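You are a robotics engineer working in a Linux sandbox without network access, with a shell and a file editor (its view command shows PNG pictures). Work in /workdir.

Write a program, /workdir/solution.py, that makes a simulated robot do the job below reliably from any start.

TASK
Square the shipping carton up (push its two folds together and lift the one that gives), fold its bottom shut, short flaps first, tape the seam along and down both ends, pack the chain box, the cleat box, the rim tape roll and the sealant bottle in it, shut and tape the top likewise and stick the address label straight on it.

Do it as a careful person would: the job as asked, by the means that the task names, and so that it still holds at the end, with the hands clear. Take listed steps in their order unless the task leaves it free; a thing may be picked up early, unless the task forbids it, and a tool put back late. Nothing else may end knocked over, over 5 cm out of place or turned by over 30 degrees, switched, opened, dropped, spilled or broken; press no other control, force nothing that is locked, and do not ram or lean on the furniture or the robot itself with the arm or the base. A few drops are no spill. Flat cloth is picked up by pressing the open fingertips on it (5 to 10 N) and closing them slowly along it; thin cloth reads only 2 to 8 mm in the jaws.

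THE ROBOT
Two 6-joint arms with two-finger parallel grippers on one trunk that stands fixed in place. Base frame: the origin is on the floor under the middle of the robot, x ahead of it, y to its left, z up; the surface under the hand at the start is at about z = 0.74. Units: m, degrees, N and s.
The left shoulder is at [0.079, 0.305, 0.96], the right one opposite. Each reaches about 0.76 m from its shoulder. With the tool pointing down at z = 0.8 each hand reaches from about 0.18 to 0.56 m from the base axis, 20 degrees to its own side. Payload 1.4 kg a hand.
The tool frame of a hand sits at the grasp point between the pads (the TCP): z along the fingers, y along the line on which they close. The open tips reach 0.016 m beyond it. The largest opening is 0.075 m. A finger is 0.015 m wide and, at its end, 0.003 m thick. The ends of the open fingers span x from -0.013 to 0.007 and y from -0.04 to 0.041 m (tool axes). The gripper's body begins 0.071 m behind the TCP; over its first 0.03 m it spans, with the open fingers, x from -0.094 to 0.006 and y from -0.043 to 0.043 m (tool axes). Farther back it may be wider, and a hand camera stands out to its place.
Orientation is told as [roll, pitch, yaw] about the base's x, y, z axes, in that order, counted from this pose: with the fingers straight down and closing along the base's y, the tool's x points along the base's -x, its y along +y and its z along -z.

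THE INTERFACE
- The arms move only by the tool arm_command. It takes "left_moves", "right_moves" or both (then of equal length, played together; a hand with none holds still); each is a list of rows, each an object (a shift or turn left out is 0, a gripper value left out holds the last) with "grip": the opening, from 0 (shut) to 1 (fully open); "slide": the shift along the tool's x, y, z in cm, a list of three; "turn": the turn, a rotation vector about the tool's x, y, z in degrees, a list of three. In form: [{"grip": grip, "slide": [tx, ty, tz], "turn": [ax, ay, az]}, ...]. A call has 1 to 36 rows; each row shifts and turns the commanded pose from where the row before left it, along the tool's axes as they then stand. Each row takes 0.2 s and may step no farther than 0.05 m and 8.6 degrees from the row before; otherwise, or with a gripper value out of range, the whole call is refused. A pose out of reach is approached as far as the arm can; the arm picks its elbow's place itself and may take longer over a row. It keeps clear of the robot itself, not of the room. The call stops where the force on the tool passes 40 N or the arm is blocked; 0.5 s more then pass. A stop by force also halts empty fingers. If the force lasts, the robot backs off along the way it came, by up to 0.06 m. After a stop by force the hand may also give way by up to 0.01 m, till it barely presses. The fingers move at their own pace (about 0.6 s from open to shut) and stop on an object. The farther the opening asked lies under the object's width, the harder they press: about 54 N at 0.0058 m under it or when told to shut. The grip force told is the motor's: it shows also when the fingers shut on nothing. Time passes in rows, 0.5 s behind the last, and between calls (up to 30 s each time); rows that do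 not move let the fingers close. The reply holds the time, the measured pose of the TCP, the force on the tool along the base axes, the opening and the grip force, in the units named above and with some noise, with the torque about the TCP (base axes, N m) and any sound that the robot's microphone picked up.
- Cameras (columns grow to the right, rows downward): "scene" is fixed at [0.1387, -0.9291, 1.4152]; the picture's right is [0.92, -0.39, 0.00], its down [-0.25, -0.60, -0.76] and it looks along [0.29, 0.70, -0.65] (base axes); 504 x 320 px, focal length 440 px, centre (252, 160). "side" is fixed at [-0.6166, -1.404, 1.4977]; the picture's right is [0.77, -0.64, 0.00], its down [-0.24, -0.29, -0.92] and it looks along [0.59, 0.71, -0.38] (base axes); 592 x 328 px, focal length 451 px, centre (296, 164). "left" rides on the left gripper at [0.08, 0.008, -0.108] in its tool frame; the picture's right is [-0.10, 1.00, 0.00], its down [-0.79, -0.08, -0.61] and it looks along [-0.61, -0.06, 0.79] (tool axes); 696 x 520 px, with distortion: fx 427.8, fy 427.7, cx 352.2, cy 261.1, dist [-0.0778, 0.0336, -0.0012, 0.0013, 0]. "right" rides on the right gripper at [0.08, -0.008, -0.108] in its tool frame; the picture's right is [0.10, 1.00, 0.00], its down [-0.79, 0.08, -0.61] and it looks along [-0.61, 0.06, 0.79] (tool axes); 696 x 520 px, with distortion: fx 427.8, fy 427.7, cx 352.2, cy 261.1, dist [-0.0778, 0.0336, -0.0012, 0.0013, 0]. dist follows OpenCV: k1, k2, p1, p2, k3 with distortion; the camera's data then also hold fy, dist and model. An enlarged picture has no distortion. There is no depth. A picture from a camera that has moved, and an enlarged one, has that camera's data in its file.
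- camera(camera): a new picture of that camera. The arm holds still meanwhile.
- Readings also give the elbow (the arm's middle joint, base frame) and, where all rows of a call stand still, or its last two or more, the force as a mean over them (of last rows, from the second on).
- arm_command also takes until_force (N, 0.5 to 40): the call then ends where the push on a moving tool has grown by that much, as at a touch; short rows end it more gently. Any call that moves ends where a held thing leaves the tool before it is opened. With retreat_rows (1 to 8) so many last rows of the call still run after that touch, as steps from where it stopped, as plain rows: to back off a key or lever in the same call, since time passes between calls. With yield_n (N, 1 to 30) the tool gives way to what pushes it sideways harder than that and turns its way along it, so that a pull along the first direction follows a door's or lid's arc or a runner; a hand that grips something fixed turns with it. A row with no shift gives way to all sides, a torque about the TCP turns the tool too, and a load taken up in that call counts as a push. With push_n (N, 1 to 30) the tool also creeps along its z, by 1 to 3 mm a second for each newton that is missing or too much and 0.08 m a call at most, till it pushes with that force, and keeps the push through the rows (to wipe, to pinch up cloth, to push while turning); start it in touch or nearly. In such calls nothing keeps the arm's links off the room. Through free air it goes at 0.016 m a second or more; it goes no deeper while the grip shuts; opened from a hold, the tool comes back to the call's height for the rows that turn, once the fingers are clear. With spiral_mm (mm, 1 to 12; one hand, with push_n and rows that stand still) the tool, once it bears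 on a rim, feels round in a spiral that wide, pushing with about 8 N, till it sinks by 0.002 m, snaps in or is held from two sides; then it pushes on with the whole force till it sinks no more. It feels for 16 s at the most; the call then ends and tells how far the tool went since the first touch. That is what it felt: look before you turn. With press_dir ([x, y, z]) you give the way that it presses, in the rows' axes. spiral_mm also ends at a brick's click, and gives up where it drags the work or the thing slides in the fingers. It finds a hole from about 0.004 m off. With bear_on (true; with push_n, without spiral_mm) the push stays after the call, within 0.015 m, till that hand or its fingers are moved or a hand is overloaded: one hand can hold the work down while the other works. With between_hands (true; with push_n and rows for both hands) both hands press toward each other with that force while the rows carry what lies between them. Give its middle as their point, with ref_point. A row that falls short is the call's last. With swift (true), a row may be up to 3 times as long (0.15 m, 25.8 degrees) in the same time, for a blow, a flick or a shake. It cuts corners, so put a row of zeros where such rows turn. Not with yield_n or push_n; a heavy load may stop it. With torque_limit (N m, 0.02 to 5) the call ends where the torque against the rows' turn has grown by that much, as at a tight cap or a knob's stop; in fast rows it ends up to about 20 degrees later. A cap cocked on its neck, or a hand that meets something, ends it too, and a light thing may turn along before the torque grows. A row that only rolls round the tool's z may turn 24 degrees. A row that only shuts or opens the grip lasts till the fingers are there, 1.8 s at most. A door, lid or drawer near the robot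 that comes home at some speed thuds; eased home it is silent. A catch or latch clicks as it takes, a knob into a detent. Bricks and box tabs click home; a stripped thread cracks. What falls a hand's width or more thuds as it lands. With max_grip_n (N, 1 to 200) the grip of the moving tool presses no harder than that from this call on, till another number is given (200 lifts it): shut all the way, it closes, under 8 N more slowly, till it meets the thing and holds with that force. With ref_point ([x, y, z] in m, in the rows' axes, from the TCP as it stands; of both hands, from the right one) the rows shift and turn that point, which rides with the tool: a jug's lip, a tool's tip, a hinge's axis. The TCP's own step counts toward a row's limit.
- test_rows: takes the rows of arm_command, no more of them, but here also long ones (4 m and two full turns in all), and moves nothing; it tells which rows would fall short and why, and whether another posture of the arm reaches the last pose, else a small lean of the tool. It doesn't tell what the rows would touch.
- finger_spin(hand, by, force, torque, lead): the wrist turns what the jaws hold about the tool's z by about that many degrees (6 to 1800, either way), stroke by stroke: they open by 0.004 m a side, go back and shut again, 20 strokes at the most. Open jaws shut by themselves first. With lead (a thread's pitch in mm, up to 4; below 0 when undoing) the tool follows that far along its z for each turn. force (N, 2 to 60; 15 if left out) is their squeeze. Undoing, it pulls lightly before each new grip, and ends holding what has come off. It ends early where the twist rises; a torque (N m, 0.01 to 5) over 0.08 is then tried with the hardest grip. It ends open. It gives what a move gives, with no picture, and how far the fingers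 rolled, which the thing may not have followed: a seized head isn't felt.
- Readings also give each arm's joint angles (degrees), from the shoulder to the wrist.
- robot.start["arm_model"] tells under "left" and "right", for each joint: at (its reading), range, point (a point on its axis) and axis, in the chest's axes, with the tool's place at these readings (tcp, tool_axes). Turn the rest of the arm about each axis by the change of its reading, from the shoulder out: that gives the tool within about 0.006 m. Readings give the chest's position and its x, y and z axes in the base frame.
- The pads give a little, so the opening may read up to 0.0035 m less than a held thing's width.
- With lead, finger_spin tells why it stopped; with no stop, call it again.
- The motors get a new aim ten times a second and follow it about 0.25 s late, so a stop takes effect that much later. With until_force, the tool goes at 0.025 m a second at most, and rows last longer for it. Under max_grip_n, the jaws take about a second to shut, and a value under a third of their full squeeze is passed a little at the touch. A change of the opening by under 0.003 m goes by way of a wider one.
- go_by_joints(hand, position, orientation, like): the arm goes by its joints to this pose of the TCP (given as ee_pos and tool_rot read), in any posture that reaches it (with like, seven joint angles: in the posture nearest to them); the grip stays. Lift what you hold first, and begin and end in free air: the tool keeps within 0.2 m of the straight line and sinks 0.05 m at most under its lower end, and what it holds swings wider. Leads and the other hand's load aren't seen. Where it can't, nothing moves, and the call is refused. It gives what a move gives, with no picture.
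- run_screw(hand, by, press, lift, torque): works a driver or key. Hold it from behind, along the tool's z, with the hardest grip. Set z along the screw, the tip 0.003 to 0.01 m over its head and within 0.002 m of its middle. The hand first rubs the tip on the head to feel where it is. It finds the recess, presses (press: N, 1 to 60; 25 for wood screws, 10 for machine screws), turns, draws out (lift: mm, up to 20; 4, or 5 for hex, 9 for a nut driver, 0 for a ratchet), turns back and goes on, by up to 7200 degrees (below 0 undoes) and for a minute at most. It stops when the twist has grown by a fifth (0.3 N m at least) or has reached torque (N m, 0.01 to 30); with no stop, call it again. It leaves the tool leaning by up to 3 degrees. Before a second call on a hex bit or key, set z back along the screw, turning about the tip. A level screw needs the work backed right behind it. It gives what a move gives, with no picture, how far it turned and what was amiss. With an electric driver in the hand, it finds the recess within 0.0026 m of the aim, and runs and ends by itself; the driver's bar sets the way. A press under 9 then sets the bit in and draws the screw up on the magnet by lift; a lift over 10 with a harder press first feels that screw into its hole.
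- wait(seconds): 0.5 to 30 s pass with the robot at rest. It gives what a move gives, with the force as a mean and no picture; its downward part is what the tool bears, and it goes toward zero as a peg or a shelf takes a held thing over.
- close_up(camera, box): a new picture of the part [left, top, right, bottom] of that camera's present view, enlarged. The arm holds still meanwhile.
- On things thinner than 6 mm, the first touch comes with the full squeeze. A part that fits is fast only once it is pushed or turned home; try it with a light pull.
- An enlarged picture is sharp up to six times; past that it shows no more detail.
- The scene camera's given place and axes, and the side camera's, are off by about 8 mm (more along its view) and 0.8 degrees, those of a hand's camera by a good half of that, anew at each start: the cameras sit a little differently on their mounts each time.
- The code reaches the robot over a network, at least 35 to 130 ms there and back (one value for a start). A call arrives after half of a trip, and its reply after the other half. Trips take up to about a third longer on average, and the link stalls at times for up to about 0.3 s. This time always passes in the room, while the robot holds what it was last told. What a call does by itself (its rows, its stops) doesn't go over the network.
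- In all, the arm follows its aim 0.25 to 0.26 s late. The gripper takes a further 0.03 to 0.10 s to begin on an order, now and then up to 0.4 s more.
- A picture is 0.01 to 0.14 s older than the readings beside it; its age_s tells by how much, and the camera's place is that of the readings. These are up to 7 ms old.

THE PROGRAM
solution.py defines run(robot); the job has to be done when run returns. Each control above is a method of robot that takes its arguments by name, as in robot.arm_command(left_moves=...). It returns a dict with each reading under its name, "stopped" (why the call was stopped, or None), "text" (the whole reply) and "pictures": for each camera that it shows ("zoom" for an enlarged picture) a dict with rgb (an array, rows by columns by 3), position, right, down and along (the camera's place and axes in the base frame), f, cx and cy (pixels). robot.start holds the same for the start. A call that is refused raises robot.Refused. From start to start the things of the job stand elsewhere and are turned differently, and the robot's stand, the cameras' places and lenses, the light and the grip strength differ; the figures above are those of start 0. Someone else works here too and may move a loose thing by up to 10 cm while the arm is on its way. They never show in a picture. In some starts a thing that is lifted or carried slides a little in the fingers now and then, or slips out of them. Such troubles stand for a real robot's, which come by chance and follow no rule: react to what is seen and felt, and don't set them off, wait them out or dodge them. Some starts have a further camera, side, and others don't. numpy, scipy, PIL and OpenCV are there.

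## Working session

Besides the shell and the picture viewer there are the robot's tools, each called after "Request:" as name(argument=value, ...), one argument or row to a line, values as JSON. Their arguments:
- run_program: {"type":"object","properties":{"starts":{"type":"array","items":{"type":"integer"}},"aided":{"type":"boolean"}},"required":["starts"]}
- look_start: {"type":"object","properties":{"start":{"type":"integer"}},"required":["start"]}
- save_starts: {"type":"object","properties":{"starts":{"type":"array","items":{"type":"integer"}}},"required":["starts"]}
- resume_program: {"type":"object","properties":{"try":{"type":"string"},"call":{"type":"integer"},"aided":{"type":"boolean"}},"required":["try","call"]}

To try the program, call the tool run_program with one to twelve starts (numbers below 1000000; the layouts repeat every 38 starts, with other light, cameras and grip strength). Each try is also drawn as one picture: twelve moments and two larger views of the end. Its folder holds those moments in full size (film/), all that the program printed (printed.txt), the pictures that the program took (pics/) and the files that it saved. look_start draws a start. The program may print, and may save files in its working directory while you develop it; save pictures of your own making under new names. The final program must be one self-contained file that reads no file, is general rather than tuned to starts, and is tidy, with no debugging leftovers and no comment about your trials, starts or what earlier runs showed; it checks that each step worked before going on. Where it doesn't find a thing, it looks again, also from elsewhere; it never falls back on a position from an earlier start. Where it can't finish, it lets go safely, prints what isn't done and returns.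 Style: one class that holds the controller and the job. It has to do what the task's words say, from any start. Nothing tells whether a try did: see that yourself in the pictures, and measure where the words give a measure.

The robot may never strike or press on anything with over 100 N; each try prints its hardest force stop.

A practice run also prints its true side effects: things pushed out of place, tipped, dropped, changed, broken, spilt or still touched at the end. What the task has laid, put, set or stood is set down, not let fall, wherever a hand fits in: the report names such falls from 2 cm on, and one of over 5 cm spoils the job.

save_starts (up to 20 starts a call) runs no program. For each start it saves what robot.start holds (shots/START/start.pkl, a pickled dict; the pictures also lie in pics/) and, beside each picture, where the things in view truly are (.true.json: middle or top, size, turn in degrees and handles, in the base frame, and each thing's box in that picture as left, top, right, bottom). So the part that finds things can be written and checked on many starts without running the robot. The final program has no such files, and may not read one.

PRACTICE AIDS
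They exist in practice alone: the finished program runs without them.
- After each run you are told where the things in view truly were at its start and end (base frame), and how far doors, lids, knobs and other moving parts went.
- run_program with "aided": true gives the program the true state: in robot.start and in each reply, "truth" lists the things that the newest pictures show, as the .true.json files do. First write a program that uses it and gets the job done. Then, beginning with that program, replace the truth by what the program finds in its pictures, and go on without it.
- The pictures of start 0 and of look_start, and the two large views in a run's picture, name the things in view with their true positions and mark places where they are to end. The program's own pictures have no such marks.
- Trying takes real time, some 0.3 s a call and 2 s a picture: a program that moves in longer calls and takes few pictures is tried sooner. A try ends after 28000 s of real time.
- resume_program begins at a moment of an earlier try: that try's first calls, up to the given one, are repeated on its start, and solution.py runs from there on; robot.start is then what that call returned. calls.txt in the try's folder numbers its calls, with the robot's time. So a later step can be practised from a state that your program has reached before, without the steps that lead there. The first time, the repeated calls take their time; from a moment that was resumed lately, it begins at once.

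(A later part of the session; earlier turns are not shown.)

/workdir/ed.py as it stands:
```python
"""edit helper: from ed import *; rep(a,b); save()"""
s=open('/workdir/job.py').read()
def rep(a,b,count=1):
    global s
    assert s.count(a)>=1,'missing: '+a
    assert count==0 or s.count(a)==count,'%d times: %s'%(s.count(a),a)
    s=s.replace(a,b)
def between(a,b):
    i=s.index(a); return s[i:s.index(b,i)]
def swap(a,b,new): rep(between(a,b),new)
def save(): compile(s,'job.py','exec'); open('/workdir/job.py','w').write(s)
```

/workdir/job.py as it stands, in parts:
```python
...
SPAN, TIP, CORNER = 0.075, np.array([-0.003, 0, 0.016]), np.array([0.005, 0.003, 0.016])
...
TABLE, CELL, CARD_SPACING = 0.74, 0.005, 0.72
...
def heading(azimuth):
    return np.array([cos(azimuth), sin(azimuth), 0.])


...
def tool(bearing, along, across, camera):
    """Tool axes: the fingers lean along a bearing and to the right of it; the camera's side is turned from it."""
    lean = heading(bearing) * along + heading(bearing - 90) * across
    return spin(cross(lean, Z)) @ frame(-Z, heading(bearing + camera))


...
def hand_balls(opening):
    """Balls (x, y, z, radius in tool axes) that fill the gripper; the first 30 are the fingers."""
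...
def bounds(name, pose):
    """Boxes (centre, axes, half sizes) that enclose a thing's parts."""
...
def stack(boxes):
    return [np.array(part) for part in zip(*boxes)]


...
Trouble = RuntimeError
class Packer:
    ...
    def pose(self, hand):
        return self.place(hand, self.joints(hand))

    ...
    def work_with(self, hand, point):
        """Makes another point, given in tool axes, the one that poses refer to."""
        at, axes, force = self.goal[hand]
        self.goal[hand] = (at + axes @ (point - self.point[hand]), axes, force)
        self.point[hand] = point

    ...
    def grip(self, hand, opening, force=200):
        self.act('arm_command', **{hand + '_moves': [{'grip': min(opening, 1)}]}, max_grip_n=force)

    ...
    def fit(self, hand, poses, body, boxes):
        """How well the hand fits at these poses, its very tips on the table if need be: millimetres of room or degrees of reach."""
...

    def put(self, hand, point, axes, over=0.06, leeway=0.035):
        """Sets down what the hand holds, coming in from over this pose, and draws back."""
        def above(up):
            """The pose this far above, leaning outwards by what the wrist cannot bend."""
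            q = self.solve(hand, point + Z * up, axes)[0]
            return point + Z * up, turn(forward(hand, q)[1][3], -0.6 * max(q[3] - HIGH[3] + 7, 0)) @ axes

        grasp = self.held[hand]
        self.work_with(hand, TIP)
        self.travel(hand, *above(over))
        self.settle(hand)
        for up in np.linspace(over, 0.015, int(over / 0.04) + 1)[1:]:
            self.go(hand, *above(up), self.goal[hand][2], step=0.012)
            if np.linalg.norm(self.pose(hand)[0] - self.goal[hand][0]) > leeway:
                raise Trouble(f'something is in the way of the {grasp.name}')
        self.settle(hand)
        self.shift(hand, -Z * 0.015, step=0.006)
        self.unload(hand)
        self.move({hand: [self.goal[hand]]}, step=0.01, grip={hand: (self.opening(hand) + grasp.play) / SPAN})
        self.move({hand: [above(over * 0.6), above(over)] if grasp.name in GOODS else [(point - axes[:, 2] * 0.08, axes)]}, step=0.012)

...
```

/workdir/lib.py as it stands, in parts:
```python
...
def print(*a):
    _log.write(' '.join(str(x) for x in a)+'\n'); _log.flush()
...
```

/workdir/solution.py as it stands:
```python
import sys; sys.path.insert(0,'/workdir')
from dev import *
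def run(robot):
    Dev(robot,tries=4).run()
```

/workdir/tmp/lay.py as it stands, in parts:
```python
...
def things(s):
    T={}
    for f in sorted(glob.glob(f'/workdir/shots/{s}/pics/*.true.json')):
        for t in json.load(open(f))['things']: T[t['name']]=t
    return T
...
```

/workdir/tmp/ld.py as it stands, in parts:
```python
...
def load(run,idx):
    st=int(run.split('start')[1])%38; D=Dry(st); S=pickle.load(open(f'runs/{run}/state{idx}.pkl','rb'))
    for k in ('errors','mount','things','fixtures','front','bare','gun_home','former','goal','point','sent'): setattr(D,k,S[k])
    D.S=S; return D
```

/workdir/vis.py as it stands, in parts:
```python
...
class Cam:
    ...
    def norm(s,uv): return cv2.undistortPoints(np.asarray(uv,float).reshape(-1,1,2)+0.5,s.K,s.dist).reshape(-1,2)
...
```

```bash
cd /workdir; sed -n 1560,1952p job.py
```

```text
        raise Trouble(f'the {name} does not get into the carton')

    # ---- the tape gun ----

    def gun_grasp(self, pose, side=0, lean=25, twist=0, cant=0):
        """A grasp on the handle of the lying gun; as they close, the jaws turn the gun by twist and roll it by cant."""
        hold, opening = tool(side, lean, 0, 0), 0.05 if cant else SPAN
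        axes = turn(Z, pose[3] + twist) @ turn(X, cant) @ hold
        at, way = np.r_[pose[:2], TABLE + 0.029] + turn(Z, pose[3]) @ GUN_GRASP + axes @ TIP, axes[:, 2] * 0.08
        worth = self.fit('right', [(at, axes), (at - way, axes), (at + Z * 0.06, axes)], hand_balls(opening),
                         [part[1:] for part in self.obstacles('tape gun')])
        return SimpleNamespace(hand='right', name='tape gun', worth=worth, pose=(at, axes), home=None, way=way, width=0.022, opening=opening,
                               play=0.04, squeeze=200, cargo=np.c_[(GUN_BALLS[:, :3] - GUN_GRASP) @ hold, GUN_BALLS[:, 3]],
                               load=(4.5, (X * 0.02 - GUN_GRASP) @ hold))

    def working_grasp(self, pose):
        return max((self.gun_grasp(pose, twist=twist) for twist in range(0, 25, 4)), key=lambda grasp: min(grasp.worth, 2))

    def gun_yard(self, yaw):
        """A pose of the gun that is well inside the table and well within reach."""
        return np.array([max(self.front + 0.12, 0.39), -0.47, TABLE + 0.029, yaw, 0, 0])

    def pass_yard(self):
        """Carries the gun, level and low, to where it is swung up and down, for it can be picked up again from there."""
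        point, axes = self.gun_grasp(self.gun_yard(60)).pose
        self.travel('right', point + Z * 0.07 + axes @ (self.point['right'] - TIP), axes)

    def fetch_gun(self):
        """Takes the gun in whatever way the hand can, and lays it at home or else better than it lay; tells whether that could be done."""
        lying, options = self.things['tape gun'], []
        places = [(0, self.gun_home), *((2 + abs(yaw - 40) / 30, self.gun_yard(yaw)) for yaw in range(-110, 221, 30))]
        for style in GUN_STYLES:
            worth, grasp = max(((min(grasp.worth, 3) - (abs(twist) + 2 * abs(cant)) / 40, grasp) for twist in (0, -25, 25)
                                for cant in (0, -15, 15, -30, 30) for grasp in [self.gun_grasp(lying, *style, twist, cant)]), key=lambda pair: pair[0])
            for cost, pose in places:
                there = self.gun_grasp(pose, *style, 12 * (not cost))
                if min(grasp.worth, there.worth) > -1:
                    options.append((worth + min(there.worth, 3) / 3 - cost, grasp, there))
        if options:
            _, grasp, there = max(options, key=lambda option: option[0])
            grasp.home = there.pose
            self.take(grasp)
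            self.put_back('right')
        return bool(options)

    def take_gun(self):
        self.work_with('right', TIP)
        for _ in range(4):
            grasp, home = self.working_grasp(self.look_for('tape gun')), self.working_grasp(self.gun_home)
            if grasp.worth > min(home.worth, 2) - 3:
                grasp.home = home.pose
                self.take(grasp)
                self.pass_yard()
                return self.work_with('right', (ROLLER - GUN_GRASP) @ GUN_HOLD)
            if not self.fetch_gun():
                break
        raise Trouble('the tape gun lies out of reach')

    def tidy_gun(self):
        """Sees to it that the gun lies where it was found; tells whether it does."""
        for _ in range(4):
            off = self.look_for('tape gun') - self.gun_home
            if np.linalg.norm(off[:2]) < 0.04 and abs(wrap(off[3])) < 25:
                return True
            if not self.fetch_gun():
                break
        return False

    def gun_at(self, along, up, tilt):
        """Pose of the roller over the seam, from the middle of the carton's top; the handle leads by tilt."""
        top, seam = self.carton
        way = heading(seam)
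        x, y = -Z * cos(tilt) - way * sin(tilt), Z * sin(tilt) - way * cos(tilt)
        return top + Z * up + way * along, np.column_stack([x, y, cross(x, y)]) @ GUN_HOLD

    def hold_down(self):
        """Presses both long flaps shut with the open fingers of the left hand, toward the far end of the seam."""
        top, seam = self.carton
        at, axes = top + Z * 0.008 + heading(seam) * 0.05, tool(seam, -40, 0, 0)
        self.travel('left', at + Z * 0.07, axes, grip=0.7)
        self.move({'left': [(at + Z * up, axes, -(Z + heading(seam) / 7) * force) for up, force in ((0.03, 0), (0.016, 5), (0.008, 9), (0, 14))]},
                  step=0.005)
        if self.pose('left')[0][2] > at[2] + 0.012:
            raise Trouble('the long flaps do not lie flat')
        self.things['carton'][11:] = 90

    def brace(self):
        """Holds the shut carton down with a fingertip of the left hand, beside the seam."""
        top, seam = self.carton
        at, axes = top + Z * 0.009 + heading(seam - 90) * 0.056, tool(seam, -37, -37, 0)
        self.travel('left', at + Z * 0.025, axes, grip=0)
        self.move({'left': [(at, axes), (at, axes, -Z * 13)]}, step=0.006)

    def lift_off(self, hand):
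        at, axes = self.pose(hand)
        self.move({hand: [(at, axes), (at + Z * 0.035, axes)]}, step=0.01)

    def sight_roller(self):
        """Shows the roller to the camera of the hand that holds the flaps, and gives how far it is read to be from where it is seen."""
        top, seam = self.carton
        self.travel('right', *self.gun_at(-LONG - ROLLER_RADIUS, 0.04, 15))
        self.settle('right')
        view, aside = self.picture('left'), heading(seam - 90)
        across, up = np.arange(-0.06, 0.06, 0.0005), np.arange(0.07, -0.03, -0.0005)
        spots = pixels(view, self.camera_place(view), top - heading(seam) * LONG + across[:, None] * aside + up[:, None, None] * Z)
        band = np.pad(np.ones((20, 100), np.float32), ((0, 10), (8, 8)))
        _, match, _, (left, row) = cv2.minMaxLoc(cv2.matchTemplate(sample(colour_map(view, 'orange'), spots), band, cv2.TM_CCOEFF))
        edge = 146 + gaussian_filter1d(sample(colour_map(view, 'brown'), spots)[:, 70:170].mean(1), 1.5, order=1)[146:160].argmax()
        shade = np.log(sample(view.rgb, spots)[edge + 5:edge + 17].mean((0, 2)) + 5)
        slit = (gaussian_filter1d(shade, 8) - gaussian_filter1d(shade, 1.5))[80:160]
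        middle = across[80 + slit.argmax()] * (slit.max() > 0.1)
        seen = [across[left + 58] - middle, up[row + 20] - up[edge] + ROLLER_RADIUS]
        off = np.array([aside, Z]) @ (self.pose('right')[0] - top) - seen
        if match < 0.4 * band.var() * band.size or np.abs(off).max() > 0.025:
            raise Trouble('the tape gun does not sit in the hand as it should')
        return off @ [aside, Z]

    def lay_strip(self):
        """Tapes the seam from half way up the near end to half way down the far end, while the left hand holds the carton."""
        def lead(along, up, tilt, force=NONE, within=1.):
            """Leads the roller on, and learns from where it gets to where the carton's faces are and how the arm strays."""
            (at, axes), normal = self.gun_at(along, up, tilt), unit(force) if force.any() else NONE
            for _ in range(4):
                self.move({'right': [(at + face + stray, axes, force)], 'left': [(*hold[:2], hold[2] - way * 0.6 * max(force @ way, 0))]},
                          step=0.004)
                miss = self.pose('right')[0] - at - face
                sunk = miss @ normal
                miss -= normal * sunk
                if np.linalg.norm(miss) > 0.035:
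                    raise Trouble('the tape gun is caught')
                face[:] += normal * np.clip(sunk, -0.006, 0.006) * (np.linalg.norm(miss) < 0.015 and within == 1)
                stray[:] = np.clip(stray - normal * (stray @ normal) - 0.6 * miss, -0.015, 0.015)
                if np.linalg.norm(miss - aside * (miss @ aside)) < within:
                    break

        def roll(length, press=1., within=1., tilt=None):
            """Presses the roller on at this length of the tape's way from the seam's middle, or else holds it just clear of that spot."""
            side, down, tilt = np.sign(length), abs(length) - edge, tilt or blend(GUN_TILTS, length)[0]
            off = ROLLER_RADIUS + 0.005 * (not press)
            if down > 0:
                lead(side * (edge + off), BOARD / 2 - down, tilt, -way * side * 5 * press, within)
            else:
                lead(length, BOARD / 2 + off, tilt, -Z * 7 * press, within)

        def unrolls(*lengths):
            """Rolls through these lengths, and tells whether tape has been heard to come off the roll."""
            for length in lengths:
                roll(length)
            if 'snap' in self.heard:
                raise Trouble('the tape has torn')
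            return 'rip' in self.heard

        def hop(start, end):
            """Goes round a corner in the air, for a roller that pressed there would be thrown off."""
            roll(start, 0)
            lead(np.sign(start) * (edge + ROLLER_RADIUS + 0.007), BOARD / 2 + ROLLER_RADIUS + 0.006, blend(GUN_TILTS, start)[0])
            roll(end, 0, 0.004)
            self.heard = ''
            roll(end, 0.5, 0.004)

        def take_round(corner):
            """Rolls up to a corner, lands beyond it and rolls back toward it till the tape follows."""
            for skip in (0.004, 0.002, 0.0005):
                roll(corner - skip, 1, 0.003)
                hop(corner - skip, corner + 0.016)
                for beyond in (0.016, 0.01, skip + 0.001):
                    if unrolls(corner + beyond):
                        break
                self.heard = ''
                if unrolls(corner + 0.026, corner + 0.046):
                    return
                hop(corner + 0.046, corner - 0.025)
            raise Trouble('the tape does not follow round the corner')

        way, aside, edge = heading(self.carton[1]), heading(self.carton[1] - 90), LONG + BOARD / 2
        self.take_gun()
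        self.hold_down()
        hold, face, stray = self.goal['left'], self.sight_roller(), np.zeros(3)
        at, axes = self.gun_at(-edge - ROLLER_RADIUS - 0.025, -0.044, 15)
        self.travel('right', at + face, axes)
        self.heard = ''
        for _ in range(3):
            roll(-edge - 0.045, 0, 0.004)
            if unrolls(-edge - 0.045, -edge - 0.027, -edge - 0.009):
                break
            roll(-edge - 0.009, 0)
        else:
            raise Trouble('the tape does not stick')
        take_round(-edge)
        roll(-0.04)
        self.lift_off('left')
        self.brace()
        hold, self.heard = self.goal['left'], ''
        if not unrolls(0, 0.035, 0.07):
            raise Trouble('the tape does not follow the roller')
        take_round(edge)
        roll(edge + 0.053, 1, 0.005)
        for tilt in (35, 27, 20):
            if 'snap' not in self.heard:
                roll(edge + 0.053, tilt=tilt)
        self.strips += 1
        self.go('right', *self.gun_at(edge + 0.05, -0.04, 25), step=0.008)
        self.lift_off('left')
        self.rest('left')
        self.pass_yard()
        self.put_back('right')

    def taped(self):
        """Whether the tape, which is redder than the board beside it or else glares, shows along the shut seam and on both ends."""
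        if min(self.look_at_carton()[11:]) < 75 or self.things['carton'][5]:
            return False
        top, seam = self.carton
        strip = np.array([[along, 0, 0.002] for along in np.linspace(-0.085, 0.085, 12)]
                         + [[side * (LONG + 0.002), 0, -down] for side in (-1, 1) for down in (0.018, 0.03)])
        normals = np.array([Z] * 12 + [-X, -X, X, X]) @ turn(Z, seam).T
        points, views, shown, seen = top + strip @ turn(Z, seam).T, [], False, False
        for hand, leg in (('right', 13), ('left', 15)):
            self.rest(HANDS[hand == 'left'])
            wall = points[leg] + block([0], (-0.055, 0, 0.055), (0.01, -0.01, -0.03)) @ turn(Z, seam).T
            views += self.peer(hand, np.vstack([points[5], wall]), views, facing=normals[leg])
        for view in views + self.overviews(solids('carton', self.things['carton'])[0]):
            place = self.camera_place(view)
            spots = pixels(view, place, points[:, None] + np.outer((0, -0.052, 0.052), heading(seam - 90)))
            rays = place[0] - points
            facing = ((rays * normals).sum(1) > 0.2 * np.linalg.norm(rays, axis=1)) & (sample(view.free, spots) > 250).all(1)
            red, light = (sample(cv2.blur(image.astype(np.float32), (3, 3)), spots) for image in (view.tint[0], view.rgb[..., 2]))
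            shown |= facing & ((red[:, 0] > red[:, 1:].mean(1) + 0.05) | (light[:, 0] > 1.1 * light[:, 1:].max(1)))
            seen |= facing
        return not (seen & ~shown).any()

    def tape(self):
        """Lays strips till one covers the seam and both ends."""
        while not self.strips or not self.taped():
            if self.strips == 3:
                self.undone.append('tape a seam all the way')
                break
            self.ready(4)
            self.lay_strip()
        if not self.tidy_gun():
            self.undone.append('put the tape gun back in its place')
        self.strips = 0

    # ---- the label ----

    @property
    def label_place(self):
        top, seam = self.carton
        return top + Z * 0.0015 + heading(seam - 90) * 0.037

    def peel_label(self):
        """Lifts the label's loose end with the lower finger, pinches it and peels it off; notes the way to lay it on."""
        def ways(slant, pitch, side):
            peel, lay = (frame(on * cos(pitch) - Z * sin(pitch), cross(on, Z) * side) @ turn(Y, slant) for on in (ahead, -way))
            peel = [(fed[:3] - ahead * back + Z * up, peel) for back, up in (*REACHING, (CREASE + PINCH * cos(pitch), PINCH * sin(pitch)), *PEELING)]
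            lay = [(place + way * along + Z * up, lay) for along, up in LAYING]
            room = min(self.fit('left', peel[:3], hand_balls(0.03), boxes), self.fit('left', peel[4:] + lay, hand_balls(0), boxes), 7)
            return room - abs(slant) / 20 - abs(pitch - 35) / 4 + self.failures * self.random.random(), peel, lay

        self.ready(4)
        fed = self.look_for('address label', swing=60)
        ahead, way, place = heading(fed[3] + 90), heading(self.carton[1]), self.label_place
        boxes = stack([*zip(*self.obstacles('address label')), bounds('address label', fed)[1]])
        _, peel, lay = max(itertools.starmap(ways, itertools.product(range(-45, 46, 9), range(28, 57, 7), (1, -1))), key=lambda option: option[0])
        self.travel('left', *peel[0], grip=0.4)
        shifted = self.glance('address label', 'left')
        peel = [shifted(*pose) for pose in peel]
        self.go('left', *peel[1], step=0.008)
        self.settle('left')
        if np.linalg.norm(self.pose('left')[0] - peel[1][0]) > 0.007:
            raise Trouble('the left hand does not get to the label')
        self.move({'left': [(*pose, self.goal['left'][2]) for pose in peel[2:4]]}, step=0.004)
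        self.settle('left')
        self.grip('left', 0.14)
        self.laying = lay
        self.grip('left', 0)
        self.move({'left': peel[4:]}, step=0.005)

    def lay_label(self):
        """Lays the label along the seam on one flap; the right hand holds it down while the left one lets go."""
        if not self.laying:
            self.peel_label()
        seam, place = self.carton[1], self.label_place
        way = heading(seam)
        self.cargo['left'] = np.array([[*(TIP + Z * 0.03), 0.045], [*(TIP + Z * 0.06), 0.045]])
        self.travel('left', *self.laying[0])
        self.cargo['left'] = np.zeros((0, 4))
        self.settle('left')
        self.move({'left': [(*pose, self.goal['left'][2]) for pose in self.laying[1:]]}, step=0.004)
        self.laying = None
        dabbing = tool(seam, *DABBING)
        self.travel('right', place - way * 0.005 + Z * 0.03, dabbing, grip=0)
        self.move({'right': [(place - way * 0.005 + Z * 0.003, dabbing), (place - way * 0.005, dabbing, -Z * 5)]}, step=0.005)
        self.grip('left', 0.12)
        self.shift('left', way * 0.025 + Z * 0.008, step=0.004)
        self.shift('left', way * 0.04 + Z * 0.04, step=0.01)
        self.rest('left')
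        self.go('right', place + Z * 0.02, step=0.006)

    def press_label(self):
        seam, place = self.carton[1], self.label_place
        dabbing = tool(seam, *DABBING)
        self.travel('right', place + Z * 0.025, dabbing, grip=0)
        for along, across in block((0, 0.042, -0.042), (-0.022, 0.022), [0])[:, :2]:
            at = place + heading(seam) * along + heading(seam - 90) * across
            self.move({'right': [(at + Z * 0.015, dabbing), (at, dabbing), (at, dabbing, -Z * 6)]}, step=0.006)
            self.call('wait', seconds=0.5)
            self.go('right', at + Z * 0.015, step=0.006)
        self.go('right', at + Z * 0.04, step=0.01)

    def label_slant(self):
        """How far the label on the carton is turned from the seam, or None if none shows there."""
        top, seam = self.carton
        with contextlib.suppress(Trouble):
            stuck = self.look_for('loose label', [np.r_[self.label_place, seam + 90, 0, 0]], 30)
            if np.linalg.norm(stuck[:2] - top[:2]) < 0.09:
                return abs(wrap(stuck[3] - seam - 90, 180))
        return None

    def label(self):
        if self.laying or not self.failures or self.label_slant() is None:
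            self.lay_label()
        self.press_label()
        slant = self.label_slant()
        if slant is None:
            raise Trouble('the label is not on the carton')
        if slant > 8:
            self.undone.append('get the label straight')

    # ---- the job ----

    def back_off(self, hand):
        """Opens the jaws if they pinch something, and draws the hand back and up; out of the carton, straight up."""
        point, axes, _ = self.goal[hand]
        ways = [Z * 0.05]
        if hand not in self.held and not (hand == 'left' and self.laying):
            self.unload(hand)
            ways.insert(0, -axes[:, 2] * 0.04)
            if self.reading[hand + '_grasp_force'] > 3 and self.opening(hand) > 0.001:
                self.grip(hand, self.opening(hand) / SPAN + 0.2)
        if 'carton' in self.things and (np.abs((point - self.carton[0]) @ turn(Z, self.carton[1]))[:2] < [LONG, SHORT]).all():
            ways = [Z * 0.03] * int((self.carton[0][2] + FLAP + 0.07 - point[2]) / 0.03)
        for by in ways:
            if self.margin(hand, [(self.goal[hand][0] + by, axes)]) > 2:
                with contextlib.suppress(Trouble):
                    self.shift(hand, by, step=0.015)

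    def let_go(self):
        """Eases off, puts back what the hands hold and takes them away."""
        with contextlib.suppress(Trouble):
            self.move({hand: [self.pose(hand)] for hand in HANDS}, step=0.01)
        for hand in HANDS:
            self.back_off(hand)
        for hand in sorted(HANDS, key=lambda hand: hand in self.held):
            if hand in self.held:
                self.put_back(hand)
            self.rest(hand)

    def steps(self):
        short, long = functools.partial(self.ready, 2), functools.partial(self.ready, 4)
        return [('look over the table', self.survey), ('make room', self.clear), ('square the carton up', self.square),
                ('stand it on its head', self.ready), ('fold the short bottom flaps', short), ('fold the long bottom flaps', long),
                ('tape the bottom', self.tape), ('turn the carton over', self.turn_over),
                *((f'pack the {name}', functools.partial(self.pack, name)) for name in GOODS),
                ('fold the short top flaps', short), ('fold the long top flaps', long), ('tape the top', self.tape),
                ('stick the label on', self.label)]

    def attempt(self, title, step):
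        """Tries a step a few times, clearing up after each failure; tells whether it is done."""
        for self.failures in range(6):
            try:
                if self.failures:
                    self.let_go()
                    self.find_lost()
                step()
                return True
            except Trouble as trouble:
                print(f'Trying to {title}: {trouble}')
        return False

    def run(self):
        steps = self.steps()
        while steps and self.attempt(*steps[0]):
            steps.pop(0)
        for _ in range(3):
            with contextlib.suppress(Trouble):
                self.let_go()
                break
        self.undone += [title for title, _ in steps]
        print('Not done: ' + ', '.join(self.undone) if self.undone else 'The carton is packed, taped and labelled.')


def run(robot):
    Packer(robot).run()
```

```bash
cd /workdir; sed -n 1,110p job.py | cut -c1-170; sed -n '/^    def pack(/,/^    def gun_grasp/p' job.py
```

```text
"""Erects a shipping carton, tapes its bottom, packs it, tapes its top and labels it."""
import contextlib
import functools
import itertools
import math
from types import SimpleNamespace

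import cv2
import numpy as np
from scipy.ndimage import gaussian_filter1d
from scipy.spatial.distance import cdist
from scipy.spatial.transform import Rotation

X, Y, Z = np.eye(3)
HANDS = ('left', 'right')
SIDE = {'left': 1, 'right': -1}
NONE = np.zeros(3)

# Arm: link lengths, joint ranges, joint stiffness (N m per radian), how far the links bend, unread, for each degree that
# a motor gives, and how much each joint moves the hand.
UPPER, FORE, WRIST, PALM, ASIDE, CRANK = 0.264, 0.2521, 0.074, 0.1663, 0.044, 13.77
LOW = np.array([-148., -88, 2, -88, 2, -118])
HIGH = np.array([173., 118, 175, 88, 178, 118])
FLEX = np.array([0.14, 0.14, 0.14, 0.05, 0.07, 0.07])
STIFFNESS = np.array([80, 80, 80, 10, 10, 10]) / (1 + FLEX)
SWAY = np.array([1, 1, 0.8, 0.5, 0.4, 0.2])
# How far a joint (degrees) and the hand (metres) may trail the command before the arm counts as blocked.
TRAIL, LEAD = 14.5, 0.125
# Balls around the wrist's motor and the forearm: metres along the motor's axis, shares of the wrist and of the forearm, radius.
ARM_BALLS = np.array([[0.04, 0, 0, 0.035], [0.068, 0, 0, 0.035], *([0, 1, share / 5, 0.045] for share in range(6))])
# The plate that carries the arms, and the mast on it: centre, axes, half sizes.
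TRUNK = [(np.array([0.04, 0, 0.8]), np.eye(3), np.array([0.125, 0.45, 0.065])), (np.array([-0.05, 0, 1.3]), np.eye(3), np.array([0.04, 0.04, 0.5]))]
DOWN = np.diag([-1., 1, -1])
SPAN, TIP, CORNER = 0.075, np.array([-0.003, 0, 0.016]), np.array([0.005, 0.003, 0.016])

# Carton: half length and half width between the walls' middles, length of a short wall, wall height, flap length, thickness.
LONG, SHORT, GABLE, WALL, FLAP, BOARD = 0.105, 0.0765, 0.15, 0.106, 0.075, 0.003
TABLE, CELL, CARD_SPACING = 0.74, 0.005, 0.72
TABLE_TOP = np.array([0.6, 0, TABLE - 0.05]), np.eye(3), np.array([0.45, 1.5, 0.05])
SPOT, SEAM = np.array([0.41, -0.15, TABLE]), 135
HANDOVER = np.array([0.34, 0.05, TABLE])
FLAPS = (('left', False), ('right', False), ('left', True), ('right', True))

# Squaring: the height of the flat carton's upper layer, the jaws' opening for the risen fold, and the push by the walls' angle.
UPPER_LAYER, FORK = 0.01, 0.016
PUSHES = {8: (17.5,), 16: (16.5,), 25: (15,), 36: (12,), 48: (9.5,), 64: (7,), 80: (5.5,), 95: (5,)}

# How the hands lean (see tool, told from the seam) while they fold the flaps, by the flaps' angle.
SHORT_LEANS = {'left': {0: (-40, 0, 0), 100: (-48, 0, 0), 150: (-24, -2, 0)},
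               'right': {0: (12, 33, 136), 100: (22, 18, 136), 135: (26, 16, 148), 150: (20, 15, 152)}}
LONG_LEANS = {'left': {0: (-46, -26, -26), 90: (-42, -22, -26)}, 'right': {0: (5, 48, 130), 90: (5, 47, 145)}}
PIVOT_LEANS = {'left': [(-50, 0, -45)], 'right': [(24, 42, 0), (24, 42, -30), (14, 48, -15), (14, 48, -40), (4, 54, -30)]}

# Standing up: share of the way and of the turn, lift, tilt of the carton, pitch of the hand.
STANDING_UP = ((0, 0, 0, 0, 30), (0.05, 0, 0, 15, 33), (0.25, 0.1, 0.01, 30, 42), (0.6, 0.5, 0.015, 42, 53),
               (1, 1, 0.012, 52, 63), (1, 1, 0, 62, 68), (1, 1, 0, 78, 74), (1, 1, 0, 90, 80))
# Laying down: the fingertips' place across the seam, their height, their squeeze and their distance from the walls.
LAYING_DOWN = ((-0.04, 0.118, 0), (-0.04, 0.118, 6), (-0.03, 0.17, 6), (-0.015, 0.2, 6), (0.015, 0.195, 6), (0.03, 0.116, 6),
               (0.03, 0.118, 0), (0.03, 0.13, 0, 0.03))

# Goods: half sizes and weight.
GOODS = {'chain box': (np.array([0.0525, 0.025, 0.014]), 2), 'cleat box': (np.array([0.035, 0.0225, 0.013]), 0.8),
         'rim tape roll': (np.array([0.028, 0.028, 0.0135]), 0.3), 'sealant bottle': (np.array([0.018, 0.018, 0.037]), 0.6)}
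ROUND = ('rim tape roll', 'sealant bottle')
# How they go in: the fingertips' place along and across the seam and their height, the hand's turn and lean there, the style
# of the grasp (see hold) and the width in the jaws. The roll lies on the chain box, and the bottle is held by its cap.
PACKING = {'chain box': ((-0.043, 0.012, 0.035), (181, 21, -12), (21, 0, 0, 0), 0.05),
           'cleat box': ((0.074, 0.018, 0.043), (-17, 25, 4), (-3, 0, 0.02, 0), 0.045),
           'rim tape roll': ((-0.006, 0.012, 0.063), (182, 2, -2), (2, 0, 0.002, 0), 0.056),
           'sealant bottle': ((-0.005, -0.05, 0.068), (100, 9, -4), (9, 0, 0.002, 0.024), 0.02)}
# Styles of taking them and of setting them down upright: when they are upright, tipped over lengthwise, or on their side.
STYLES = ([((lean, sideways, offset), (lean, 0, offset, 0.001))
           for lean, offset in ((0, 0), (-15, 0), (15, 0), (-30, 0), (-45, -0.005), (0, 0.024), (0, -0.024), (0, 0.04), (0, -0.04))
           for sideways in (0, -15, 15, -30, 30, -42, 42)],
          [((-45, 0, 0), (45, 0, 0, -0.005)), ((38, 0, 0), (-52, 0, 0, 0.002))],
          [((lean, 0, 0), (lean, sideways, 0, 0.03)) for lean in (0, -15, 15) for sideways in (-50, 50)])

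# Tape gun, in its own axes (x from the handle to the roller, z up as it lies): where it is held, its roller and its bulk.
GUN_GRASP, ROLLER, ROLLER_RADIUS = np.array([-0.07, -0.017, 0]), np.array([0.1415, -0.051, 0]), 0.012
GUN_HOLD = Rotation.from_euler('xy', [180, -25], degrees=True).as_matrix()
# The handle's lead by the length of the tape's way from the seam's middle.
GUN_TILTS = {-0.04: (15,), 0: (22,), 0.035: (30,), 0.07: (43,), 0.095: (50,)}
GUN_STYLES = ((0, 25), (180, -35), (0, 10), (180, -45), (0, -10), (0, -30))
GUN_BALLS = np.array([[-0.14, -0.017, 0, 0.02], [-0.11, -0.017, 0, 0.02], [-0.04, -0.017, 0, 0.02], [0.036, 0.009, 0, 0.058],
                      [0.1, -0.025, 0, 0.03], [0.1415, -0.051, -0.016, 0.015], [0.1415, -0.051, 0.016, 0.015]])

# Label: how far from its middle the loose end bends, and how far from there it is pinched. Then the fingertips' distance from
# its middle and their height, as they get under that end, as they peel it off and as they lay it on.
CREASE, PINCH = 0.019, 0.021
REACHING, PEELING = ((0.082, 0.005), (0.057, 0), (0.041, 0)), ((0.05, 0.04), (0.06, 0.09))
LAYING = ((0.011, 0.09), (0.011, 0.07), (0.024, 0.055), (0.034, 0.035), (0.039, 0.011))
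DABBING = (25, 18, 150)

# Colours: hue angle and its leeway, and half of the usual strength, in the plane of log(red / green) and log(blue / green).
COLOURS = {'brown': (-55, 20, 0.26), 'orange': (-60, 20, 0.5), 'yellow': (-79, 12, 0.7), 'red': (-3, 25, 0.55), 'blue': (140, 28, 0.4),
           'green': (-150, 30, 0.35)}
# How far a camera's model may be off: joints (degrees), mount (mm and degrees) and the arm's base (mm).
ARM_DOUBT = np.array([0.6, 0.5, 0.5, 2.7, 1.6, 3, 0.8, 0.4, 1.2, 0.3, 0.3, 0.3, 11, 4, 4])
FIXED_DOUBT = np.array([0, 0, 0, 0, 0, 0, 10, 10, 10, 0.7, 0.7, 0.7, 0, 0, 0])


def unit(v):
    return np.asarray(v, float) / math.hypot(*v)


def sin(degrees):
    return math.sin(math.radians(degrees))


def cos(degrees):
    def pack(self, name):
        """Brings one of the goods to where the right hand can take it, and puts it into the carton."""
        def nearness(pose):
            return -10 * np.linalg.norm(pose[:2] - HANDOVER[:2])

        (along, across, height), (turned, *lean), _, _ = PACKING[name]
        if name in self.things:
            self.ready()
            self.look_for(name)
        for _ in range(6):
            if name not in self.things:
                return
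            grasp = self.packing_grasp(name, self.things[name], self.obstacles(name))
            if grasp.worth < -1 or self.things[name][4:].any():
                if not self.set_aside(name, [], nearness):
                    other = max(set(GOODS) & set(self.things) - {name} or {name}, key=lambda other: nearness(self.things[other]))
                    self.look_for(other)
                    self.set_aside(other, [(HANDOVER, np.eye(3), np.array([0.14, 0.11, 0.3]))], nearness)
                continue
            top, seam = self.carton
            self.take(grasp)
            self.put('right', np.r_[top[:2], TABLE + height] + heading(seam) * along + heading(seam - 90) * across,
                     tool(seam + turned, *lean, 0), 0.22 - height + extents(name, grasp.lying)[2], 0.012 + 0.006 * self.failures)
            self.find_lost()
        raise Trouble(f'the {name} does not get into the carton')

    # ---- the tape gun ----

    def gun_grasp(self, pose, side=0, lean=25, twist=0, cant=0):
```

```bash
cd /workdir; cat > e1.py <<'EOF'
from ed import *
rep('''    def put(self, hand, point, axes, over=0.06, leeway=0.035):
        """Sets down what the hand holds, coming in from over this pose, and draws back."""''',
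'''    def put(self, hand, point, axes, over=0.06, leeway=None):
        """Sets down what the hand holds, coming in from over this pose, and draws back. If the hand is held up by more than the
        leeway, something is in the way; with none given, the thing has tilted in the jaws and is let swing level."""''')
rep('''            if np.linalg.norm(self.pose(hand)[0] - self.goal[hand][0]) > leeway:
                raise Trouble(f'something is in the way of the {grasp.name}')
''','''            if np.linalg.norm(self.pose(hand)[0] - self.goal[hand][0]) > (leeway or 0.02):
                if leeway:
                    raise Trouble(f'something is in the way of the {grasp.name}')
                self.grip(hand, 0, 8)
''')
save()
EOF
python3 e1.py; grep -n "self.put(" job.py; cat tmp/ld.py; sed -n '/^    def set_aside/,/^    def clear/p' job.py; sed -n '/^def bounds/,/^def [a-z]/p' job.py
```

```text
716:        self.put(hand, *(grasp.home or grasp.pose))
1489:                    self.put(grasp.hand, point, axes)
1514:                self.put(grasp.hand, *best[1])
1560:            self.put('right', np.r_[top[:2], TABLE + height] + heading(seam) * along + heading(seam - 90) * across,
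from dry import *
def load(run,idx):
    st=int(run.split('start')[1])%38; D=Dry(st); S=pickle.load(open(f'runs/{run}/state{idx}.pkl','rb'))
    for k in ('errors','mount','things','fixtures','front','bare','gun_home','former','goal','point','sent'): setattr(D,k,S[k])
    D.S=S; return D
    def set_aside(self, name, zones, worth):
        """Moves one of the goods to the free place outside the zones that is worth most, and sets it upright there, or at least
        comes a step nearer to that; tells whether that could be done."""
        boxes, tipped = self.obstacles(name), self.things[name][4:].any()
        places = self.free_places(name, postures(name, self.things[name])[0], [0] if name in ROUND else range(0, 180, 30), zones, worth)
        ways, tried, awkward = self.any_grasps(name), set(), tipped or np.linalg.norm(self.things[name][:2]) > 0.6
        for grasp, style in ways:
            if (grasp.hand, style) in tried or grasp.worth < np.clip(ways[0][0].worth - 2, -2 if tipped else -15, 0):
                continue
            tried.add((grasp.hand, style))
            best = -np.inf, None
            for merit, pose in places:
                if merit + 4 > best[0]:
                    there = self.best_grasp(grasp.hand, name, pose, style, boxes)
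                    if there.worth > 0 and not zones:
                        there.worth = min(there.worth, max(self.packing_grasp(name, pose, boxes).worth, 0.1 * awkward))
                    if there.worth > 0:
                        best = max(best, (merit + there.worth, there.pose), key=lambda option: option[0])
            if best[1]:
                self.take(grasp)
                self.put(grasp.hand, *best[1])
                self.find_lost()
                return True
        return tipped and self.turn_round(name)

    def clear(self):
def bounds(name, pose):
    """Boxes (centre, axes, half sizes) that enclose a thing's parts."""
    boxes = []
    if name == 'carton':
        top = pose[6] + WALL
        for angle, out, width in zip(pose[9:], (X * LONG, -X * LONG, -Y * SHORT, Y * SHORT), (SHORT, SHORT, LONG, LONG)):
            along = Z * cos(angle) - unit(out) * sin(angle)
            boxes += [(out + Z * top / 2, frame(Z, out), np.array([BOARD, width, top / 2])),
                      (out + Z * top + along * FLAP / 2, frame(along, unit(out) + Z), np.array([BOARD, width, FLAP / 2]))]
    elif name == 'tape gun':
        boxes = [(np.array([0.036, 0.01, 0]), turn(Z, angle), np.array([0.055, 0.023, 0.028])) for angle in range(0, 180, 45)]
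        boxes += [(np.array([x, y, 0]), np.eye(3), np.array(half)) for x, y, *half in ((-0.08, -0.017, 0.075, 0.011, 0.018), (0.11, -0.03, 0.045, 0.035, 0.029))]
    else:
        parts = sum(SHAPES[name][1](*pose[6:]), [])
        boxes = [((part.max(0) + part.min(0)) / 2, np.eye(3), np.ptp(part, axis=0) / 2)
                 for part in (parts if len(parts) < 4 else [np.vstack(parts)])]
    axes = axes_of(pose)
    return [(pose[:3] + axes @ centre, axes @ own, half) for centre, own, half in boxes]


def stack(boxes):
```

```bash
cd /workdir; cat > e1.py <<'EOF'
from ed import *
rep('''    def put(self, hand, point, axes, over=0.06, leeway=None):''','''    def put(self, hand, point, axes, over=0.06, leeway=0.035):''')
rep('''        self.put(hand, *(grasp.home or grasp.pose))''','''        self.put(hand, *(grasp.home or grasp.pose), leeway=None)''')
save()
EOF
python3 e1.py; cat > tmp/rh.py <<'EOF'
from ld import *
import job
from job import *
D=load('080_start153',10)
print(np.round(D.things['carton'],3))
top,seam=D.carton
boxes=stack(bounds('carton',D.things['carton']))
D.work_with('right',TIP)
for along in (-0.016,-0.006,0.004):
  for lean in ((2,-2),(8,-2),(14,-2)):
    print(along,lean,[round(D.fit('right',[(np.r_[top[:2],TABLE+h]+heading(seam)*along+heading(seam-90)*0.012,tool(seam+182,*lean,0))],hand_balls(0.066),boxes),1) for h in (0.067,0.063,0.059,0.055,0.05,0.045)])
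EOF
./py tmp/rh.py; grep -h "let fall" -r runs/08*/*.txt runs/079*/*.txt 2>/dev/null | head
```

```text
[  0.406  -0.158   0.74  134.19    0.      0.      0.     -2.668  -0.002   0.118  -1.692   2.534   1.15 ]
-0.016 (2, -2) [np.float64(3.9), np.float64(2.2), np.float64(-1.6), np.float64(-5.4), np.float64(-10.0), np.float64(-13.8)]
-0.016 (8, -2) [np.float64(4.3), np.float64(4.5), np.float64(4.6), np.float64(4.8), np.float64(5.0), np.float64(3.1)]
-0.016 (14, -2) [np.float64(-5.1), np.float64(-5.0), np.float64(-5.0), np.float64(-5.0), np.float64(-5.0), np.float64(-5.0)]
-0.006 (2, -2) [np.float64(3.9), np.float64(4.1), np.float64(3.1), np.float64(0.3), np.float64(-2.7), np.float64(-4.6)]
-0.006 (8, -2) [np.float64(-5.0), np.float64(-5.0), np.float64(-5.0), np.float64(-5.0), np.float64(-5.0), np.float64(-5.0)]
-0.006 (14, -2) [np.float64(-15.1), np.float64(-15.0), np.float64(-15.0), np.float64(-15.0), np.float64(-15.0), np.float64(-15.0)]
0.004 (2, -2) [np.float64(-3.9), np.float64(-3.9), np.float64(-3.9), np.float64(-3.9), np.float64(-3.9), np.float64(-3.8)]
0.004 (8, -2) [np.float64(-15.0), np.float64(-15.0), np.float64(-15.0), np.float64(-15.0), np.float64(-15.0), np.float64(-15.0)]
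0.004 (14, -2) [np.float64(-18.7), np.float64(-18.7), np.float64(-18.7), np.float64(-18.7), np.float64(-18.7), np.float64(-18.7)]
```

```bash
cd /workdir; sed -i 's/for along in (-0.016,-0.006,0.004):/for along in (-0.008,-0.010):/; s/for lean in ((2,-2),(8,-2),(14,-2)):/for lean in ((3,-2),(4,-2),(5,-2)):/; s/print(along,lean,\[round(/print(along,lean,[float(round(/; s/,boxes),1) for h/,boxes),1)) for h/' tmp/rh.py; ./py tmp/rh.py
```

```text
[  0.406  -0.158   0.74  134.19    0.      0.      0.     -2.668  -0.002   0.118  -1.692   2.534   1.15 ]
-0.008 (3, -2) [4.0, 4.2, 4.4, 1.6, -1.6, -3.8]
-0.008 (4, -2) [4.1, 4.2, 4.3, 4.3, 1.2, -1.0]
-0.008 (5, -2) [2.4, 2.4, 2.4, 2.5, 2.5, 1.8]
-0.01 (3, -2) [4.0, 4.2, 3.3, 0.2, -3.2, -5.7]
-0.01 (4, -2) [4.1, 4.2, 4.4, 2.9, -0.4, -2.9]
-0.01 (5, -2) [4.1, 4.3, 4.4, 4.5, 2.4, -0.0]
```

```bash
cd /workdir; cat > e1.py <<'EOF'
from ed import *
rep("((-0.006, 0.012, 0.063), (182, 2, -2), (2, 0, 0.002, 0), 0.056)","((-0.008, 0.012, 0.058), (182, 4, -2), (4, 0, 0.002, 0), 0.056)")
save()
EOF
python3 e1.py; cp solution.py tmp/solution_dev.py; cp job.py solution.py; cp job.py tmp/job_081.py; timeout 200 ./py tmp/dry.py 15 24 2>&1 | tail -5
```

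```text
    ~~~~~~~~~~~~~^^^^^^^^^
  File "/workdir/job.py", line 716, in put_back
    self.put(hand, *(grasp.home or grasp.pose), leeway=None)
    ~~~~~~~~^^^^^^^^^^^^^^^^^^^^^^^^^^^^^^^^^^^^^^^^^^^^^^^^
TypeError: Dry.put() got an unexpected keyword argument 'leeway'
```

```bash
cd /workdir; grep -n "def put" tmp/dry.py dev.py; sed -i 's/def put(self,\(.*\)):/def put(self,\1,**kw):/' tmp/dry.py; grep -n "def put" tmp/dry.py; timeout 300 ./py tmp/dry.py 15 24 2>&1 | tail -5
```

```text
tmp/dry.py:54:    def put(s,h,point,axes,over=.06,*a):
dev.py:122:    def put(s,hand,point,*a):
54:    def put(s,h,point,axes,over=.06,*a):
    ~~~~~~~~~~~~~^^^^^^^^^
  File "/workdir/job.py", line 716, in put_back
    self.put(hand, *(grasp.home or grasp.pose), leeway=None)
    ~~~~~~~~^^^^^^^^^^^^^^^^^^^^^^^^^^^^^^^^^^^^^^^^^^^^^^^^
TypeError: Dry.put() got an unexpected keyword argument 'leeway'
```

```bash
cd /workdir; sed -i 's/def put(s,h,point,axes,over=.06,\*a):/def put(s,h,point,axes,over=.06,*a,**kw):/' tmp/dry.py; sed -n 120,128p dev.py; sed -i '122s/\*a):/*a,**kw):/' dev.py; sed -i '123,126s/put(hand,point,\*a)/put(hand,point,*a,**kw)/' dev.py; sed -n 120,128p dev.py; timeout 300 ./py tmp/dry.py 15 24 2>&1 | tail -5
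```

```text
    def take(s,g):
        log('   take',g.hand,g.name,mm(g.pose[0]),'open',mm(g.opening),'worth %.1f'%g.worth); super().take(g)
    def put(s,hand,point,*a):
        log('   put',hand,s.held[hand].name,mm(point)); super().put(hand,point,*a)
    def shows_inside(s,name):
        def tracer(f,ev,arg):
            if f.f_code.co_name!='shows_inside' or 'job.py' not in f.f_code.co_filename: return None
            if ev=='return' and 'window' in f.f_locals:
                L=f.f_locals; v=L['view']; k=(np.linalg.norm(L['place'][0]-L['floor'].mean(0))/v.focal[0])**2*1e6
    def take(s,g):
        log('   take',g.hand,g.name,mm(g.pose[0]),'open',mm(g.opening),'worth %.1f'%g.worth); super().take(g)
    def put(s,hand,point,*a,**kw):
        log('   put',hand,s.held[hand].name,mm(point)); super().put(hand,point,*a,**kw)
    def shows_inside(s,name):
        def tracer(f,ev,arg):
            if f.f_code.co_name!='shows_inside' or 'job.py' not in f.f_code.co_filename: return None
            if ev=='return' and 'window' in f.f_locals:
                L=f.f_locals; v=L['view']; k=(np.linalg.norm(L['place'][0]-L['floor'].mean(0))/v.focal[0])**2*1e6
24 68s cpu 1357s sim lri(0.24,0.02) lse(0.24,0.12) lcl(0.31,0.28) nudge+0.03 rta0 lch(0.35,0.12) rch lcl(0.33,0.06) rcl rri rse rta0 | 
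```

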